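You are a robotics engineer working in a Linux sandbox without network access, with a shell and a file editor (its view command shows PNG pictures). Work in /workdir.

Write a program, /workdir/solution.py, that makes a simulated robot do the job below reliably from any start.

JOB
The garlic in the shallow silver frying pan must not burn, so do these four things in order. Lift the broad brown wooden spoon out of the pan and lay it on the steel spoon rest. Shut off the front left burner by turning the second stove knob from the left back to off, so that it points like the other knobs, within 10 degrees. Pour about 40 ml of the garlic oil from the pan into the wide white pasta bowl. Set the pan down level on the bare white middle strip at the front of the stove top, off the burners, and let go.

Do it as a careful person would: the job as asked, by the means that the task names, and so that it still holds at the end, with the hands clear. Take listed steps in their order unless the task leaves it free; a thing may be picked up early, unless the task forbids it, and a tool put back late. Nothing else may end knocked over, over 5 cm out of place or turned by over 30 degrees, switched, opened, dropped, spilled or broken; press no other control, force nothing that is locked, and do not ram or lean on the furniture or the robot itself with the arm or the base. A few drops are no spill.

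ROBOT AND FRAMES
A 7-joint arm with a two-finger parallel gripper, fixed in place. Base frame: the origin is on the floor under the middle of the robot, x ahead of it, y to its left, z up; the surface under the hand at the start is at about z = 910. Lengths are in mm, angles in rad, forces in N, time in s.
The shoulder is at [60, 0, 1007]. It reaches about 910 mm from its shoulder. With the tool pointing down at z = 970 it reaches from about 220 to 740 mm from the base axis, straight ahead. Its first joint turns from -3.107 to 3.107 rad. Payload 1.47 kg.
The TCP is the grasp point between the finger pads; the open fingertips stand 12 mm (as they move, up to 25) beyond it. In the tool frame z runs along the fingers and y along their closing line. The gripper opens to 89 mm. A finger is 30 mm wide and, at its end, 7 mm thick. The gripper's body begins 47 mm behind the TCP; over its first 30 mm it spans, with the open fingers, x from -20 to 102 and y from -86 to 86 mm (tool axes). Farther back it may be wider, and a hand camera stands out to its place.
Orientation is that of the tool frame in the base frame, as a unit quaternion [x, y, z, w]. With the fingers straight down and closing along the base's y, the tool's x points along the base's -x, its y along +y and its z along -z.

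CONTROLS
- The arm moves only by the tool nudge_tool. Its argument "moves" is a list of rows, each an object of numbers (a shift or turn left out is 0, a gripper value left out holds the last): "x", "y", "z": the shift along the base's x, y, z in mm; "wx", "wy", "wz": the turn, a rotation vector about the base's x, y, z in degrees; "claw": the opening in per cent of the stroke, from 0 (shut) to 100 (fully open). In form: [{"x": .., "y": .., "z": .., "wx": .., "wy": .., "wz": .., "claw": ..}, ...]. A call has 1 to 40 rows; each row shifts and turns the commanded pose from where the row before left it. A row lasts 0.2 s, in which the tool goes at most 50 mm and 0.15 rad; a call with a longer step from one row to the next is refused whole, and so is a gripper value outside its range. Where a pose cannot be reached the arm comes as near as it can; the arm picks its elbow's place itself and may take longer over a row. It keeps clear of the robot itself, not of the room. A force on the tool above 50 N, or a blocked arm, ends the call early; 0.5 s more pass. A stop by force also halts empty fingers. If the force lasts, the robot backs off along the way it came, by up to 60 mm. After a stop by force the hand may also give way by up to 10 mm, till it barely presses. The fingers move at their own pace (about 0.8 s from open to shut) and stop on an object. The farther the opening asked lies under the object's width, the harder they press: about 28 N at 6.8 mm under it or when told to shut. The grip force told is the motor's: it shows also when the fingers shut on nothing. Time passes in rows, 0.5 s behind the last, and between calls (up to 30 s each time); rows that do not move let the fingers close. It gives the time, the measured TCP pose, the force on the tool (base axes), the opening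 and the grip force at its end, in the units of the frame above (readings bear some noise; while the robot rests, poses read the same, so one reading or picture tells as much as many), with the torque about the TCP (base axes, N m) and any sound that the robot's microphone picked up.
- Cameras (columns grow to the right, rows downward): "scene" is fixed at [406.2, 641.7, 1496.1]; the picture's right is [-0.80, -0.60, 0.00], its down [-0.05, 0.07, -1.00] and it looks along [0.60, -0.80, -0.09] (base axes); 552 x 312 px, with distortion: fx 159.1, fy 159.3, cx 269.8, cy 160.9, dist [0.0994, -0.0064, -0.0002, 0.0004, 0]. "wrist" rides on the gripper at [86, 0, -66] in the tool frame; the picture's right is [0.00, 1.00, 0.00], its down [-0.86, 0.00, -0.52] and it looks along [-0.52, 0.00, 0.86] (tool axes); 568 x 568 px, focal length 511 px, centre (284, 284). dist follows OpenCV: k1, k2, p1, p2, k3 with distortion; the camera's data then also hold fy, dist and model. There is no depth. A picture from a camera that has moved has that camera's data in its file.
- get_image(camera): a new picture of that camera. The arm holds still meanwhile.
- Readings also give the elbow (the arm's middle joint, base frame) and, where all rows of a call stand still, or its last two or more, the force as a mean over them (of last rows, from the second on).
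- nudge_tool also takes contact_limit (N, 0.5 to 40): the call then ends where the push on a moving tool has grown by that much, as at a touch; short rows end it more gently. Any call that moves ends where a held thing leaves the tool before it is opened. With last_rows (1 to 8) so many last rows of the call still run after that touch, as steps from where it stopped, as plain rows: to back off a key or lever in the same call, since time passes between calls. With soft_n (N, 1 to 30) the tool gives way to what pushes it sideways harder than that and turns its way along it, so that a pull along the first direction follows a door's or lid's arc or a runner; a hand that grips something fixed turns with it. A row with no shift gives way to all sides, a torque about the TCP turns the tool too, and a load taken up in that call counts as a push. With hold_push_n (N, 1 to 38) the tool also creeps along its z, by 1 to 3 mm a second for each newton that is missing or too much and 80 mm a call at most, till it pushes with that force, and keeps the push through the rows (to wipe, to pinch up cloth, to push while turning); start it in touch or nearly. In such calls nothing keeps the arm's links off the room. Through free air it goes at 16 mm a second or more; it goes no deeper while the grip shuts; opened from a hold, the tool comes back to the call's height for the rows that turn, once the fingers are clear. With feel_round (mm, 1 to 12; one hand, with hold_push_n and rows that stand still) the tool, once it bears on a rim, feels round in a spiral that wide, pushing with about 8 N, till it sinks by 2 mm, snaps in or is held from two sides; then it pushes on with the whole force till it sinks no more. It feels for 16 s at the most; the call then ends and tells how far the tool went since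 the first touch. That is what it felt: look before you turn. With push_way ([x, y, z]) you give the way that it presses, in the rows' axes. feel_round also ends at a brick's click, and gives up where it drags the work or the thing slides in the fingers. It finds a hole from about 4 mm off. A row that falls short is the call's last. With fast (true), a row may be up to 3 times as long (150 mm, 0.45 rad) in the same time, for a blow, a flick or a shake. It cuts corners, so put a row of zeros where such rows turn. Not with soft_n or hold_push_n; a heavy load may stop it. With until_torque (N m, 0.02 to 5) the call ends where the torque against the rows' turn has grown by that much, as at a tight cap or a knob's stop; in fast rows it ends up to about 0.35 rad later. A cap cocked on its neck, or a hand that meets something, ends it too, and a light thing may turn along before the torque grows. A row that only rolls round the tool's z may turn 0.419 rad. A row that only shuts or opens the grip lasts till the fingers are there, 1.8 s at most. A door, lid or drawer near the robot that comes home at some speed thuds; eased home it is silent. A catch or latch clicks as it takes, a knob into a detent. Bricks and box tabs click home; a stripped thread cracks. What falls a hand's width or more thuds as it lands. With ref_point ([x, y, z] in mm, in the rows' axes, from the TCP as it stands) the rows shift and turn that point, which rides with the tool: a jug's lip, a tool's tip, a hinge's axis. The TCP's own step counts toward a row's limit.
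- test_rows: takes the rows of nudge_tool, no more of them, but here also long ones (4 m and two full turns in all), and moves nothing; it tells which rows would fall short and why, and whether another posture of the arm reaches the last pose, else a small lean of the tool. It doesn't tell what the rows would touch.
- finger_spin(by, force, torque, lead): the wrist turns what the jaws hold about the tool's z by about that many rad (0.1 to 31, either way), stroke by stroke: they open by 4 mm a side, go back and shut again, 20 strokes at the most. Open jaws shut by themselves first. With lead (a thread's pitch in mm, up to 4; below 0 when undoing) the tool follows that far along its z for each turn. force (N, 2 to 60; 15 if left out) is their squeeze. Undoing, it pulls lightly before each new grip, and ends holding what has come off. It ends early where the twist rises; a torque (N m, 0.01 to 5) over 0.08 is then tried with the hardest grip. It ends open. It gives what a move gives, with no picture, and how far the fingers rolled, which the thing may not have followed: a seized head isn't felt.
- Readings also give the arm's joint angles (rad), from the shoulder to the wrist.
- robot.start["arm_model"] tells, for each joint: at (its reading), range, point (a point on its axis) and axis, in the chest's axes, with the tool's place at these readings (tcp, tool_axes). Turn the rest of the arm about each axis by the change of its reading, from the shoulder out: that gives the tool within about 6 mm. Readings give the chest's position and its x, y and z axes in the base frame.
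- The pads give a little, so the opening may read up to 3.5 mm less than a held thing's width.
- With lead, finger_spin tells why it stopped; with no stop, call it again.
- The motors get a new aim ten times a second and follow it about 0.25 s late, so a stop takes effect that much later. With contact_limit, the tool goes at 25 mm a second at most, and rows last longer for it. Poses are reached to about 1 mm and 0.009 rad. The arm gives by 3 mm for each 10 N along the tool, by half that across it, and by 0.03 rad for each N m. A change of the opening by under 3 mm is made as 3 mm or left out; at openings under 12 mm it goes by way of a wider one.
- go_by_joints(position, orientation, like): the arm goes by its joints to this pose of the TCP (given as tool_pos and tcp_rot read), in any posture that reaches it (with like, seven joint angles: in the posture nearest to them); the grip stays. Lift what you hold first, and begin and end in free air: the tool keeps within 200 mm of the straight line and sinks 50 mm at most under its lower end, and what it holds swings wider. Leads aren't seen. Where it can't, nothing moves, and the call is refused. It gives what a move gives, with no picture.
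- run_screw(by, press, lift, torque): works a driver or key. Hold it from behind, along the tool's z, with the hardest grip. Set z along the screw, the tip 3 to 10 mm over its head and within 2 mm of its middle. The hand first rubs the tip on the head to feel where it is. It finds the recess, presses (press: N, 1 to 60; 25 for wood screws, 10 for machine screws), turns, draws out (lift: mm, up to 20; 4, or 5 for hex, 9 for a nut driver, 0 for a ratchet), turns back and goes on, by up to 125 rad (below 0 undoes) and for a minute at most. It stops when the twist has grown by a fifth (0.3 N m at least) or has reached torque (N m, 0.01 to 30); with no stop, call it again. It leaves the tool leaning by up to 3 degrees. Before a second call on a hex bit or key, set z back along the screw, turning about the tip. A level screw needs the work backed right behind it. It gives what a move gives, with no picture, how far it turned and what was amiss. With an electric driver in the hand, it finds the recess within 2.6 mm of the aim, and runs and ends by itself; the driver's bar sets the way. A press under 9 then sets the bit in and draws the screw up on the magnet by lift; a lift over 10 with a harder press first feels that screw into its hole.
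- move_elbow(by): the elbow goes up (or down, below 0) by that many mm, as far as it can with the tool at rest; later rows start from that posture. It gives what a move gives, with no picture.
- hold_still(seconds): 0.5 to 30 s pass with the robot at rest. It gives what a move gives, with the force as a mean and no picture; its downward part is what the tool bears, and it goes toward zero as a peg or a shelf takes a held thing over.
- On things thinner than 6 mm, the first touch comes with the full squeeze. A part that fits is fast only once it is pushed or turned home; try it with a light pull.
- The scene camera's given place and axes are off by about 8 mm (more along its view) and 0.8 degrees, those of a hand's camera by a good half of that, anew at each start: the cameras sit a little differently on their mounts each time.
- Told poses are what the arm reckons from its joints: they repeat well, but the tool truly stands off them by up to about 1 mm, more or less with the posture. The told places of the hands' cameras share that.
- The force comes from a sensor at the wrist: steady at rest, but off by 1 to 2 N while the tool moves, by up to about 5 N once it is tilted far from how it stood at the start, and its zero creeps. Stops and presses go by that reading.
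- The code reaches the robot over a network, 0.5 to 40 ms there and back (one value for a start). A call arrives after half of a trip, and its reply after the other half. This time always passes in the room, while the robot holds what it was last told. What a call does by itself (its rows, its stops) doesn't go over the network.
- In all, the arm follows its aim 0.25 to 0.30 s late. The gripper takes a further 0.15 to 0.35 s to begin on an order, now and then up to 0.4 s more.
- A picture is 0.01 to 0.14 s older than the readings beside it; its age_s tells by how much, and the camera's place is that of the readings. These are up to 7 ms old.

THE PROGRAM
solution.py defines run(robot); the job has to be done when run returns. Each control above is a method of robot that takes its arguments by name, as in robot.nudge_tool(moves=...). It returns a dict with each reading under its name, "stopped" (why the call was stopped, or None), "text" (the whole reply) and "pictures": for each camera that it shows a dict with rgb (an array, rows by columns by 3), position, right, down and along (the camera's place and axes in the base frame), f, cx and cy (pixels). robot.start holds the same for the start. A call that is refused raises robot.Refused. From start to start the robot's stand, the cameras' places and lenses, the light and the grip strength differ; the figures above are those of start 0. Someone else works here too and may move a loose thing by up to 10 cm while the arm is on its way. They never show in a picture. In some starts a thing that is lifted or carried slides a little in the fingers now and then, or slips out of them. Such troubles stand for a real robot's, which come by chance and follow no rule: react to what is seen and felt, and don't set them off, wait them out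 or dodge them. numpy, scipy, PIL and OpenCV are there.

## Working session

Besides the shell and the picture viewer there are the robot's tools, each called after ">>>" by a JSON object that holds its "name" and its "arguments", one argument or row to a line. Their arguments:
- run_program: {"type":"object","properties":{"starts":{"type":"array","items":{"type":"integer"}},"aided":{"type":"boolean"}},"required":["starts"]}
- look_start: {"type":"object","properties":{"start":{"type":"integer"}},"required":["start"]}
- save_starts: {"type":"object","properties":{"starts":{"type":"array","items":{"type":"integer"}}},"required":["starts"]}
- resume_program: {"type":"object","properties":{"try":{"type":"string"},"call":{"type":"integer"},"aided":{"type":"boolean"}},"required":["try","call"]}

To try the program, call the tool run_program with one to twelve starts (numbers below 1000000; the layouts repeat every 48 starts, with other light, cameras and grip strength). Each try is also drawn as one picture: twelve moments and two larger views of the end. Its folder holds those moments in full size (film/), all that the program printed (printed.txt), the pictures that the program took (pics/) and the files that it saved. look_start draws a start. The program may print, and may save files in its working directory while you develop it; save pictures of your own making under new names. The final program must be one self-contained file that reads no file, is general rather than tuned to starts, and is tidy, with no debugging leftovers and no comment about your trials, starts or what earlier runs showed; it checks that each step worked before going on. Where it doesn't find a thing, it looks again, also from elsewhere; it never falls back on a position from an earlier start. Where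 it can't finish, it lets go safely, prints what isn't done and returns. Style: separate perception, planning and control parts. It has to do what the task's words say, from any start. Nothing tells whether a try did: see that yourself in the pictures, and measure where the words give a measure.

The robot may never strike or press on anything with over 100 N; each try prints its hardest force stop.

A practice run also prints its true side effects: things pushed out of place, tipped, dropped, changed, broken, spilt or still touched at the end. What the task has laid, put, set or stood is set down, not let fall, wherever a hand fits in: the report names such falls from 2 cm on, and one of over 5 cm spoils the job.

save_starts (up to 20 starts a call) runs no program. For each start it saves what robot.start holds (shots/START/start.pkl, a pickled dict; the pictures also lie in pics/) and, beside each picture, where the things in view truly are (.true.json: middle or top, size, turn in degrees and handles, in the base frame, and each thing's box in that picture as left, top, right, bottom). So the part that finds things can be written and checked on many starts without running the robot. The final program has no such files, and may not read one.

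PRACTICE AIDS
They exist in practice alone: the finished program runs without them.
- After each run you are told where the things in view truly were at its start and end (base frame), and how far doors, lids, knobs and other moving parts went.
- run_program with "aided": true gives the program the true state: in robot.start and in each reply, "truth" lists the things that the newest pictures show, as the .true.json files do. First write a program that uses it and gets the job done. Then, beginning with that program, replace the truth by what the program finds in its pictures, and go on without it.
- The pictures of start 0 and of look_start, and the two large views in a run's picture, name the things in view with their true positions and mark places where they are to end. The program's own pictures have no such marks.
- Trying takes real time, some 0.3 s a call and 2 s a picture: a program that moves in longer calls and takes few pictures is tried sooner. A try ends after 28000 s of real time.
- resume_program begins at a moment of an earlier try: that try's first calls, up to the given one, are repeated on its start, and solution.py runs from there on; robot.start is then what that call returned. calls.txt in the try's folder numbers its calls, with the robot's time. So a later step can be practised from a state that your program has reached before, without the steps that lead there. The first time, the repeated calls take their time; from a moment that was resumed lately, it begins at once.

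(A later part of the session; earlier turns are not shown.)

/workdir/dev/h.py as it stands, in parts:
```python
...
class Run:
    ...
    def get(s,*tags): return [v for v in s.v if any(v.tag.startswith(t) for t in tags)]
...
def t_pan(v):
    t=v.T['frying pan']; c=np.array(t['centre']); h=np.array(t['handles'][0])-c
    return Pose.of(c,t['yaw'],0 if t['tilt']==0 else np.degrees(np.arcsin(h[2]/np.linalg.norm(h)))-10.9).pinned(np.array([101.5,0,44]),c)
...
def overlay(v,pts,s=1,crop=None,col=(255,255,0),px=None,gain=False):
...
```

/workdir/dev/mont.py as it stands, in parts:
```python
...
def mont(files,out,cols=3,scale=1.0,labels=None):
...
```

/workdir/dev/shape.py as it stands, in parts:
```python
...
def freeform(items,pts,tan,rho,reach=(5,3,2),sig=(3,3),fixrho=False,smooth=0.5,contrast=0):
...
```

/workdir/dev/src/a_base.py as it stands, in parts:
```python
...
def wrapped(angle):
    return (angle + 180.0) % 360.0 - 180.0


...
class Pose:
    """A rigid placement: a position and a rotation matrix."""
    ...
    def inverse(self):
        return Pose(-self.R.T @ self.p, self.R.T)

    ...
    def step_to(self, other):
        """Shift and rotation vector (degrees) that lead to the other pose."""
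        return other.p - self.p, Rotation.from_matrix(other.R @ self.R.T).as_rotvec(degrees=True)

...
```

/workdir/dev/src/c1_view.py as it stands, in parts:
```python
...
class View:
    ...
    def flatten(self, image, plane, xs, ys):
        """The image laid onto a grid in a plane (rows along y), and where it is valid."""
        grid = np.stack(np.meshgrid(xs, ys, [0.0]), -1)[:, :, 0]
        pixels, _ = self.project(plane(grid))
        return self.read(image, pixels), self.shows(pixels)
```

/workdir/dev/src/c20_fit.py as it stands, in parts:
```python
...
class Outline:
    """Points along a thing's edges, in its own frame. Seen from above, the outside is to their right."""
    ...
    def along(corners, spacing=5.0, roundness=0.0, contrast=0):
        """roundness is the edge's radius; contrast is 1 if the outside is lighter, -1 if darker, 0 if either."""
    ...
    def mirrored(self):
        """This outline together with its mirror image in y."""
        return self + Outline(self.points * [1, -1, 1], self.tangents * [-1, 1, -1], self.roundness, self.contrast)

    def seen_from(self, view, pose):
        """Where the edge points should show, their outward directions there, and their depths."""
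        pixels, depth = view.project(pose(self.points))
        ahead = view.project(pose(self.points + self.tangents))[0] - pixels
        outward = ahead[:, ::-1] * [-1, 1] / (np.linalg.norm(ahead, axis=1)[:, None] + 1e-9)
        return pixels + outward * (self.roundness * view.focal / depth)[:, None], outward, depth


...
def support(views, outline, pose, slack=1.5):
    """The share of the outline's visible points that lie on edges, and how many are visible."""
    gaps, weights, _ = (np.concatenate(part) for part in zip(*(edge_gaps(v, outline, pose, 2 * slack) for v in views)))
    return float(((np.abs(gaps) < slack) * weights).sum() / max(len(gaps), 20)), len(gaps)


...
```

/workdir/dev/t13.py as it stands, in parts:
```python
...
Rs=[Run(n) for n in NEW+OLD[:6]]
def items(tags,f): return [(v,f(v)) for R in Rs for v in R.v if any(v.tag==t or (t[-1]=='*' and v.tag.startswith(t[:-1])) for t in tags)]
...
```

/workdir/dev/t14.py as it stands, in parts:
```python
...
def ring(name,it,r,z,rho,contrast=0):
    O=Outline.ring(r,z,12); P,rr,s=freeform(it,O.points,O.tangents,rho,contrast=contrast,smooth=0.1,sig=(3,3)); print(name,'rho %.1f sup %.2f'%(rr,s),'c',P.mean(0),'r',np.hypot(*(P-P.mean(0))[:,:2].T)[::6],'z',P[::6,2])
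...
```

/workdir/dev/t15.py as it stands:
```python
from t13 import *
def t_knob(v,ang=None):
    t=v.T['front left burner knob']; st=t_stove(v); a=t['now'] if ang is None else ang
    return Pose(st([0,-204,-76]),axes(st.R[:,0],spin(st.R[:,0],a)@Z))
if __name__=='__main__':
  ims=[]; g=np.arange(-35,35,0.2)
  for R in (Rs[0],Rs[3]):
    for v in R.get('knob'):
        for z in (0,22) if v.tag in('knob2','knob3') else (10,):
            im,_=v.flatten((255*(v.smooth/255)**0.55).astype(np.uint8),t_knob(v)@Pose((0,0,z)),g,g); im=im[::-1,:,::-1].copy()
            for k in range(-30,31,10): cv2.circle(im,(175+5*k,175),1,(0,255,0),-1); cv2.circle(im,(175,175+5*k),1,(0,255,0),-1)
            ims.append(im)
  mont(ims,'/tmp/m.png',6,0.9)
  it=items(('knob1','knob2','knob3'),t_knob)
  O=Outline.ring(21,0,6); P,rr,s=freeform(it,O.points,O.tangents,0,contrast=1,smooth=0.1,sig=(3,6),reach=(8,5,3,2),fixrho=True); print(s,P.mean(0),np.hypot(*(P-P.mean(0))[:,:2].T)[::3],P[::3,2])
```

View /tmp/m.png

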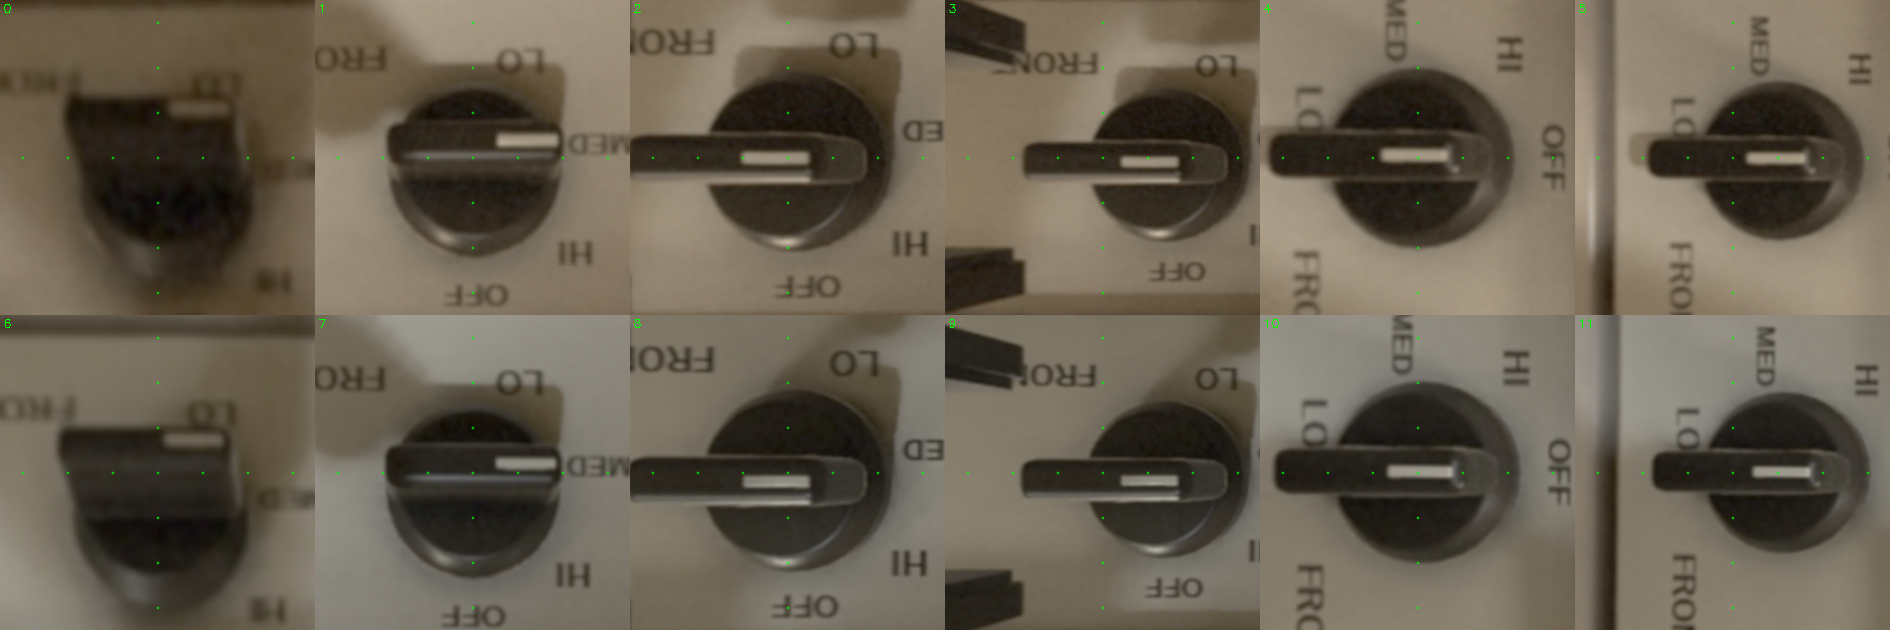

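```bash
cd /workdir/dev; cat > t16.py <<'E'
from t15 import *
it=items(('knob1','knob2','knob3'),t_knob)
def mark(z,a=4,b=17,w=1.5): return Outline.along([(a,-w,z),(b,-w,z),(b,w,z),(a,w,z),(a,-w,z)],1.5,contrast=-1)
for R in Rs:
    V=R.get('knob1','knob2'); k=t_knob(V[0]); ring=Outline.ring(20.4,-2,4,contrast=1)
    p=fit(V,ring,k,(5,5,8,0,0,0)); q=fit(V,mark(34),k,(5,5,8,0,0,5),(14,8,5,3,2)); print(R.name,(k.inverse()@p).p,(k.inverse()@q).p,round((k.inverse()@q).yaw,1),support(V,mark(34),q),support(V,ring,p))
E
python3 t16.py
```

```text
046_start12 [-0.1 -0.9 -0.8] [-0.3 -0.9 -5.9] -0.1 (0.4649263918399811, 42) (0.6965569257736206, 64)
046_start13 [ 0.1 -2.  -0.3] [-0.6  1.3 -3.5] 0.4 (0.47293925285339355, 42) (0.734375, 64)
046_start14 [ 0.3 -2.  -0.8] [-0.   0.8  0.1] 0.2 (0.2153768092393875, 42) (0.8125, 64)
046_start15 [ 0.3 -1.9  0.2] [-0.7  1.5 -8.8] 0.2 (0.2948918044567108, 42) (0.8087571263313293, 64)
046_start16 [-0.1 -0.2 -0.6] [-0.8  0.6 -3.7] -0.0 (0.4285714328289032, 42) (0.8140528202056885, 64)
044_start5 [-0.7 -2.1 -4. ] [-1.5 -0.9 -2.4] -0.4 (0.3707229495048523, 42) (0.625, 64)
045_start2 [-1.9  1.2 -1.1] [-1.   0.7 -9.4] 0.6 (0.6666666865348816, 42) (0.7514239549636841, 64)
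045_start3 [-0.4 -1.  -1.3] [-2.4 -0.7 -8.4] 0.1 (0.4369782507419586, 42) (0.7716699242591858, 64)
045_start7 [-0.3 -0.2 -0.8] [-2.6 -0.4 -8.9] -0.0 (0.3743313252925873, 42) (0.8318408727645874, 64)
045_start8 [-2.3 -0.6 -1.7] [-2.3 -0.9 -7.5] -0.4 (0.46055254340171814, 42) (0.8255941867828369, 64)
045_start9 [-1.2 -0.1 -0.7] [-0.9 -0.6 -5.4] -0.1 (0.5499579310417175, 42) (0.6965705752372742, 64)
```

```bash
cd /workdir/dev; sed -i 's/mark(34)/mark(23,5,17.5)/g; s/(14,8,5,3,2)/(8,5,3,2)/' t16.py; python3 t16.py
```

```text
046_start12 [-0.1 -0.9 -0.8] [ 0.2 -0.7  1.8] -0.2 (0.5, 42) (0.6965569257736206, 64)
046_start13 [ 0.1 -2.  -0.3] [ 0.1 -1.4  0.3] -0.5 (0.7543228268623352, 42) (0.734375, 64)
046_start14 [ 0.3 -2.  -0.8] [-0.  -1.5 -0.4] -0.3 (0.8809523582458496, 42) (0.8125, 64)
046_start15 [ 0.3 -1.9  0.2] [-0.2 -1.4  0.1] -0.0 (0.761904776096344, 42) (0.8087571263313293, 64)
046_start16 [-0.1 -0.2 -0.6] [-0.1 -0.5  0.2] 0.2 (0.5952380895614624, 42) (0.8140528202056885, 64)
044_start5 [-0.7 -2.1 -4. ] [-0.7 -1.7 -2.6] -0.4 (0.6666666865348816, 42) (0.625, 64)
045_start2 [-1.9  1.2 -1.1] [-2.3  0.9 -0.2] 0.4 (0.7857142686843872, 42) (0.7514239549636841, 64)
045_start3 [-0.4 -1.  -1.3] [-0.3 -0.6 -0.2] 0.0 (0.7857142686843872, 42) (0.7716699242591858, 64)
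045_start7 [-0.3 -0.2 -0.8] [-0.7 -0.4 -0.2] -0.1 (0.7857142686843872, 42) (0.8318408727645874, 64)
045_start8 [-2.3 -0.6 -1.7] [-2.5 -0.1 -1.3] -0.2 (0.8333333134651184, 42) (0.8255941867828369, 64)
045_start9 [-1.2 -0.1 -0.7] [-1.   0.3  0.5] -0.2 (0.7857142686843872, 42) (0.6965705752372742, 64)
```

```bash
cd /workdir/dev; cat > t17.py <<'E'
from t13 import *
for R in Rs:
    v0=R.get('prepan1')[0]; P0=t_pan(v0); vs=R.get('pan_shut')[0]; H=vs.tool.inverse()@P0; out=[]
    for v in R.get('pan_shut','pan_lift','bowl0','pour','bowl1','low'):
        if v.tag=='low': continue
        Pn=v.tool@H; P=t_pan(v); c=np.array([101.5,0,44]); d=(P(c)-Pn(c))@Pn.R
        out.append(f"{v.tag[-4:]} w{v.r['w']:.0f} {d[0]:.0f},{d[1]:.0f},{d[2]:.0f} y{wrapped(P.yaw-Pn.yaw):.1f} p{P.pitch-Pn.pitch:.1f}")
    print(R.name[-2:],' | '.join(out))
E
python3 t17.py
```

```text
12 shut w36 -0,2,1 y0.0 p-0.7 | lift w36 0,2,1 y0.0 p-0.5 | owl0 w36 -0,2,-0 y-0.1 p-0.4 | pour w36 -0,2,-0 y0.2 p-0.6 | owl1 w36 -1,2,1 y-0.0 p-0.6 | pour w36 -1,2,2 y-0.6 p-1.3 | owl1 w36 -1,2,3 y-0.0 p-1.4 | low2 w36 -1,2,2 y-0.5 p-1.4
13 shut w36 1,2,-0 y-1.0 p-0.7 | lift w36 2,2,0 y-0.9 p-0.6 | owl0 w36 2,3,0 y-1.0 p-0.4 | pour w36 1,3,2 y-1.8 p-1.0 | owl1 w35 -4,2,2 y-1.9 p-1.7 | pour w34 -4,2,4 y-2.4 p-2.3 | owl1 w35 -4,1,2 y-1.7 p-2.1 | low2 w35 -4,2,2 y-1.7 p-2.0
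14 shut w36 1,2,1 y-1.0 p-0.3 | lift w36 1,3,1 y-0.8 p-0.2 | owl0 w36 1,3,1 y-1.1 p0.1 | pour w36 2,2,2 y-2.2 p-0.4 | owl1 w36 2,3,1 y-0.8 p-0.1 | pour w36 1,3,3 y-2.2 p-1.2 | owl1 w36 0,3,3 y-1.7 p-1.1 | low2 w36 1,3,3 y-1.8 p-1.2
15 shut w36 0,1,1 y-1.0 p-1.0 | lift w36 1,2,1 y-1.0 p-0.7 | owl0 w36 1,1,1 y-1.1 p-0.7 | pour w36 -0,1,1 y-1.2 p-1.1 | owl1 w36 -1,2,1 y-0.7 p-1.0 | pour w35 -1,1,2 y-1.6 p-1.6 | owl1 w35 -1,2,3 y-0.6 p-1.9 | low2 w35 -1,2,4 y-0.8 p-2.1
16 shut w37 1,2,2 y-1.0 p-0.3 | lift w37 2,3,1 y-1.1 p-0.1 | owl0 w37 1,2,2 y-0.9 p-0.2 | pour w37 1,3,1 y-0.9 p-0.1 | owl1 w37 1,2,1 y-0.6 p-0.2 | pour w37 1,2,2 y-1.8 p-0.2 | owl1 w37 2,3,1 y-0.8 p-0.2 | low2 w37 2,2,2 y-0.7 p-0.4
t5 shut w39 -0,1,0 y0.0 p-0.0 | lift w39 0,1,-1 y-0.7 p1.5 | owl0 w40 1,1,-3 y-0.4 p2.0 | pour w40 2,2,-2 y-0.7 p2.0 | owl1 w43 -1,-1,-9 y-0.3 p4.6 | pour w43 0,1,-7 y-0.7 p4.0 | owl1 w44 -3,-2,-10 y-0.1 p4.7 | low2 w44 -4,-2,-10 y-0.5 p4.8
t2 shut w39 -0,-0,1 y0.0 p-0.0 | lift w39 -0,0,-0 y-0.5 p1.4 | owl0 w54 2,-6,-20 y2.3 p11.2 | pour w54 -0,-7,-21 y2.5 p11.1 | owl1 w54 -1,-8,-22 y2.6 p11.5 | pour w53 -2,-9,-22 y1.8 p10.9 | owl1 w53 -3,-10,-21 y1.6 p10.7 | low2 w53 -4,-10,-22 y2.5 p11.2
t3 shut w36 1,3,1 y-1.0 p-1.0 | lift w36 1,3,1 y-1.1 p-1.1 | owl0 w36 1,3,0 y-1.4 p-1.0 | pour w35 0,3,2 y-1.7 p-1.7 | owl1 w35 -0,3,3 y-1.1 p-1.9 | pour w32 -1,3,8 y-2.6 p-4.5 | owl1 w32 -2,4,8 y-1.9 p-4.9 | low2 w32 -2,5,9 y-1.8 p-5.0
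t7 shut w36 1,2,1 y0.0 p-0.6 | lift w36 1,1,0 y-0.4 p-0.1 | owl0 w36 2,2,1 y-1.0 p-0.7 | pour w36 1,2,1 y-0.9 p-0.7 | owl1 w36 1,2,2 y-0.7 p-1.1 | pour w35 0,3,3 y-1.1 p-1.7 | owl1 w35 -0,3,3 y-0.9 p-1.8 | low2 w35 0,2,4 y-1.0 p-2.1
t8 shut w38 1,0,0 y0.0 p-0.0 | lift w38 0,1,-1 y-0.7 p1.0 | owl0 w39 1,1,-1 y-0.9 p1.1 | pour w42 -1,-1,-7 y-0.8 p3.9 | owl1 w44 -4,-3,-10 y-0.9 p4.1 | pour w42 -9,-4,-9 y-1.8 p3.7 | owl1 w44 -11,-6,-12 y-1.6 p5.0 | low2 w44 -11,-6,-13 y-1.6 p5.4
t9 shut w36 1,2,1 y-1.0 p-0.6 | lift w36 1,2,1 y-1.0 p-0.8 | owl0 w36 1,2,0 y-0.8 p-0.5 | pour w35 1,2,2 y-1.8 p-1.6 | owl1 w35 0,2,3 y-1.7 p-1.9 | pour w32 -1,4,8 y-2.3 p-5.0 | owl1 w32 -2,4,9 y-1.8 p-4.9 | low2 w32 -2,3,9 y-1.9 p-5.3
```

```bash
cd /workdir/dev; cat > src/c22_outlines.py <<'E'
# ======================================================================== perception: what the things look like

FINGERS = (Outline.along([(-14, 44.4, 8), (-14, 44.4, -7)], 1.5, contrast=1)
           + Outline.along([(11, 44.4, 10.5), (-11, 44.4, 10.5)], 1.5, contrast=1)
           + Outline.along([(15, 51, 11), (15, 47.5, 11)], 1, contrast=1)).mirrored()

STOVE = (Outline.along([(6.3, 0, -0.4), (6.3, 378, -0.4)], 10, contrast=-1)
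         + Outline.along([(0, 381, 0), (-330, 381, 0)], 10, contrast=-1)
         + Outline.along([(-480, 112.3, 0), (-60, 112.3, 0)], 10, contrast=1)
         + Outline.along([(-48.3, 120, 0), (-48.3, 320, 0)], 10, contrast=1)).mirrored()

REST = (Outline.along([(-14, 39, 29.5), (-45, 38.3, 29), (-80, 38.3, 25), (-105, 41, 22), (-122, 44.5, 21),
                       (-135, 51.5, 20), (-150, 55.7, 19.5), (-180, 58, 19.5), (-195, 56.5, 20), (-209, 52.4, 20.3),
                       (-222, 44, 21), (-232.5, 33, 22), (-239, 19.5, 22.3), (-242.6, 0, 22.5)], 6, contrast=1)
        + Outline.along([(-16.6, 0, 10.7), (-16.6, 36, 10.7)], 4, roundness=17.9, contrast=1)).mirrored()

SPOON = Outline.along([(-148, -18, 4), (-142, -22.5, 4), (-123, -26.3, 3.6), (-104, -24, 1.7), (-84, -21, 0.3),
                       (-65, -15.7, 0.3), (-46, -11.7, 1.2), (-26, -8.4, 2.4), (0, -7, 2.5), (53, -7.6, 1.5),
                       (133, -9.2, 1.2), (144, -8.8, 1), (149.5, -5, 0), (151, 0, 0), (149, 4.7, 0), (143.5, 8.7, 1.5),
                       (57, 8.2, 2.3), (10, 8.5, 2), (-12, 10.8, 2.7), (-27, 14.5, 3.3), (-39, 21, 3.3), (-65, 33, 2.5),
                       (-80, 38, 2.2), (-98, 39.3, 2.8), (-120, 36.5, 3.5), (-136, 27.3, 3.7), (-145.3, 9.7, 4.2),
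                       (-149.7, -9.5, 4.4), (-148, -18, 4)], 4, roundness=2)

PAN_RIM = Outline.ring(133.3, 45.3, roundness=2.2)
PAN_HANDLE = (Outline.along([(142, -4.4, 45.2), (160, -4.5, 52.2), (180, -5.3, 58.3), (199, -6.4, 63.7),
                             (218, -7.8, 68.8), (238, -8.7, 72.9), (258, -8.8, 76.6), (277, -8.6, 80),
                             (297, -8.6, 81.6), (318, -8.3, 82)], 4, roundness=3.4)
              + Outline.along([(321, -9.2, 82.4), (326, -8, 82.5), (329.5, -5, 82.8), (330.8, 0, 83)], 2, roundness=2)
              ).mirrored()
PAN = PAN_RIM + PAN_HANDLE

BOWL = Outline.ring(113, 45, roundness=2.2, contrast=-1)

KNOB_SKIRT = Outline.ring(20.4, -2.5, 3, contrast=1)
KNOB_MARK = Outline.along([(5, -1.5, 23), (17.5, -1.5, 23), (17.5, 1.5, 23), (5, 1.5, 23), (5, -1.5, 23)], 1.5,
                          contrast=-1)
KNOB = KNOB_SKIRT + KNOB_MARK


E
cat > t18.py <<'E'
from t13 import *
ims=[]
for R,tags in ((Rs[1],('prepan1','pan_shut','bowl0')),(Rs[9],('pour','bowl1','low2'))):
    for t in tags:
        v=R.get(t)[-1]; ims.append(overlay(v,[],1,px=[(PAN.seen_from(v,t_pan(v))[0],(255,255,0))],gain=True))
mont(ims,'/tmp/m.png',3,1.1)
E
python3 t18.py
```

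```text
(no output)
```

View /tmp/m.png

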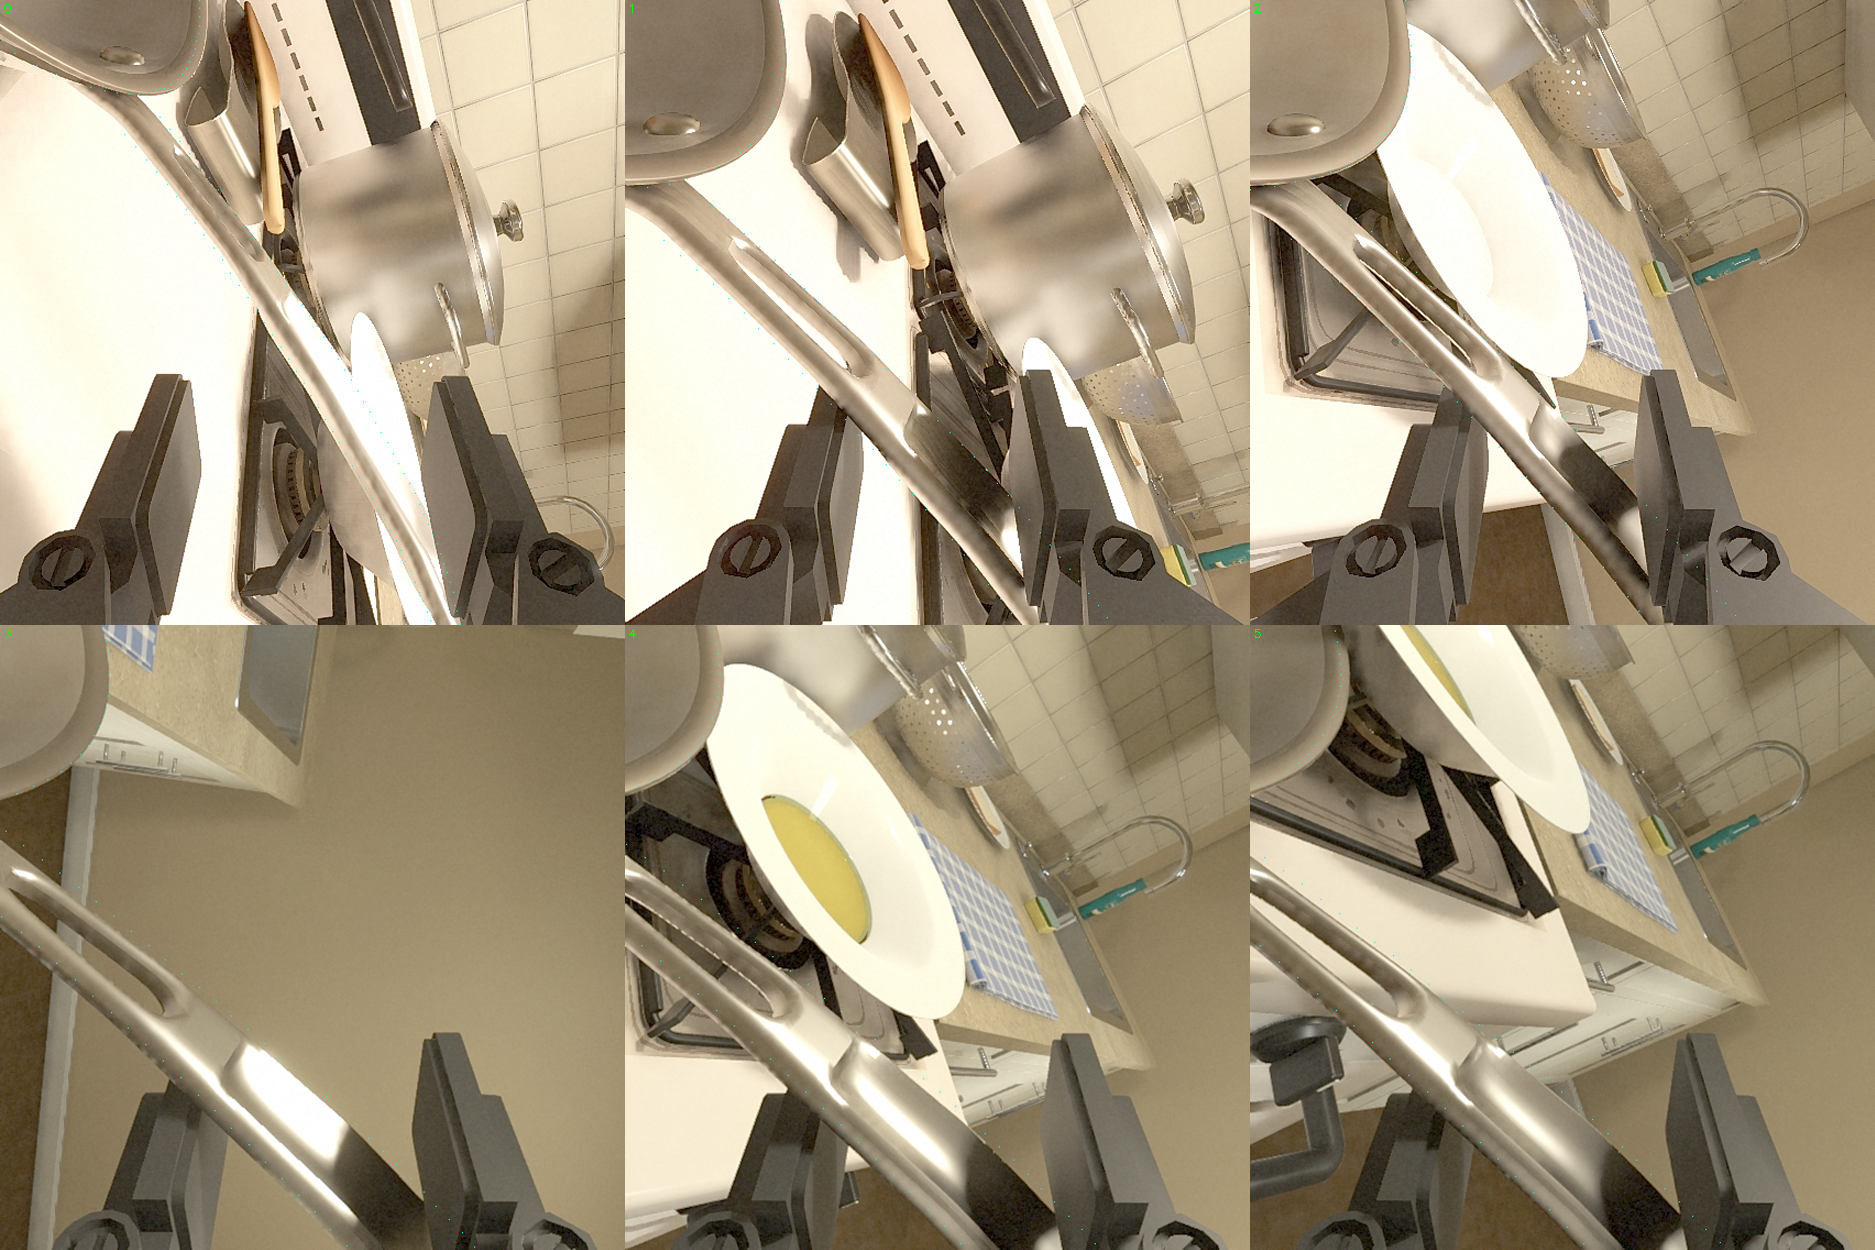

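```bash
cd /workdir/dev; cat > t19.py <<'E'
from t13 import *
tags=('prepan1','pan_in','pan_shut','pan_lift','bowl0','pour','bowl1','low2')
it=items(tags,t_pan); T0=[p for v,p in it]
lo=Outline.along([(138,-4,43),(160,-4.5,51.5),(180,-5.3,57.5),(199,-6.4,62),(218,-7.8,66),(240,-8.7,70.5)],3)
up=Outline.along([(232,8.7,69),(218,7.8,66.4),(199,6.4,62.9),(180,5.3,58),(160,4.5,51.8),(142,4.4,45)],3)
rim=Outline.ring(133.3,45.3,2,-14,50)
parts=[[lo.points,lo.tangents,3.5],[up.points,up.tangents,3.5],[rim.points,rim.tangents,2.2]]
def O():
    o=[Outline(p,t,np.full(len(p),r),np.zeros(len(p))) for p,t,r in parts]; return o[0]+o[1]+o[2]
piv=np.array([213,0,65.])
for k in range(4):
    reach=(14,10,6,4) if k==0 else (6,4,3)
    for q in parts:
        q[0],_,s=freeform(it,q[0],q[1],q[2],reach=reach,fixrho=True,sig=(0.7,2) if q is not parts[2] else (1,1),smooth=0.08); print('%.2f'%s,end=' ')
    it=[(v,fit([v],O(),p,(1,1,1,1.5,0.5,0.5),(12,8,5,3,2),piv)) for (v,_),p in zip(it,T0)]
    D=np.array([np.r_[(q(piv)-p(piv))@p.R,p.step_to(q)[1]@p.R] for (v,q),p in zip(it,T0)]); print(D.mean(0),D.std(0))
for p,t,r in parts: print(' '.join('(%.1f,%.1f,%.1f)'%tuple(x) for x in p[::4]))
P=parts[2][0]; print(np.hypot(P[::6,0],P[::6,1]),P[::6,2])
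pickle.dump([(v.r['t'],p.p,p.R) for v,p in it],open('/tmp/inhand.pkl','wb'))
ims=[]
for k in (10,14,50,70,75,88):
    v,p=it[k]; im,_=v.flatten((255*(v.smooth/255)**0.55).astype(np.uint8),p@Pose.of((170,0,58.5),0,17),np.arange(-35,45,.1),np.arange(-14,14,.1)); im=im[::-1,:,::-1].copy()
    for x in range(-30,41,10):
        for y in (-5,0,5): cv2.circle(im,(350+10*x,140-10*y),1,(0,255,0),-1)
    ims.append(im)
mont(ims,'/tmp/m.png',2,0.9)
E
python3 t19.py
```

```text
0.32 0.32 0.32 [ 0.   0.1  0.1  0.3  0.  -0. ] [0.5 0.3 0.5 0.8 0.1 0.1]
0.55 0.54 0.83 [ 0.   0.   0.1  0.3  0.1 -0.1] [0.5 0.4 0.5 0.8 0.1 0.2]
0.63 0.62 0.89 [ 0.   0.   0.1  0.3  0.1 -0.1] [0.5 0.4 0.5 0.8 0.2 0.2]
0.65 0.65 0.89 [ 0.   0.   0.1  0.3  0.1 -0.1] [0.5 0.4 0.5 0.8 0.2 0.2]
(139.3,-4.1,43.9) (150.5,-4.5,48.3) (161.9,-5.2,52.7) (173.3,-5.8,56.7) (184.9,-6.2,60.5) (196.6,-6.9,63.3) (208.6,-7.0,65.7) (220.4,-7.0,68.4) (232.2,-7.9,71.1)
(230.2,8.8,70.4) (218.5,8.2,67.5) (206.8,7.3,64.5) (195.2,6.4,61.5) (183.6,5.6,58.1) (172.2,4.6,54.4) (160.8,3.6,50.6) (149.5,4.0,46.4)
(129.4,-31.2,45.1) (131.1,-23.4,45.1) (132.5,-15.4,45.2) (133.0,-7.4,45.5) (133.0,0.6,45.8) (133.3,8.7,45.9) (132.7,16.7,45.9) (131.5,24.7,45.6) (129.7,32.6,45.3) (127.4,40.3,45.2) (124.6,47.9,45.3) (121.3,55.3,45.2) (117.7,62.4,44.9) (113.6,69.4,44.5) (109.1,76.0,44.1) (104.3,82.4,43.8) (99.1,88.6,43.5) (93.6,94.4,43.1) (87.7,99.9,42.9)
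[133.1 133.2 133.2 133.3 133.7 133.7 133.6 133.4 133.2 133.1 132.9 133.  133. ] [45.1 45.1 45.5 45.9 45.9 45.4 45.2 45.3 44.9 44.3 43.8 43.3 42.9]
```

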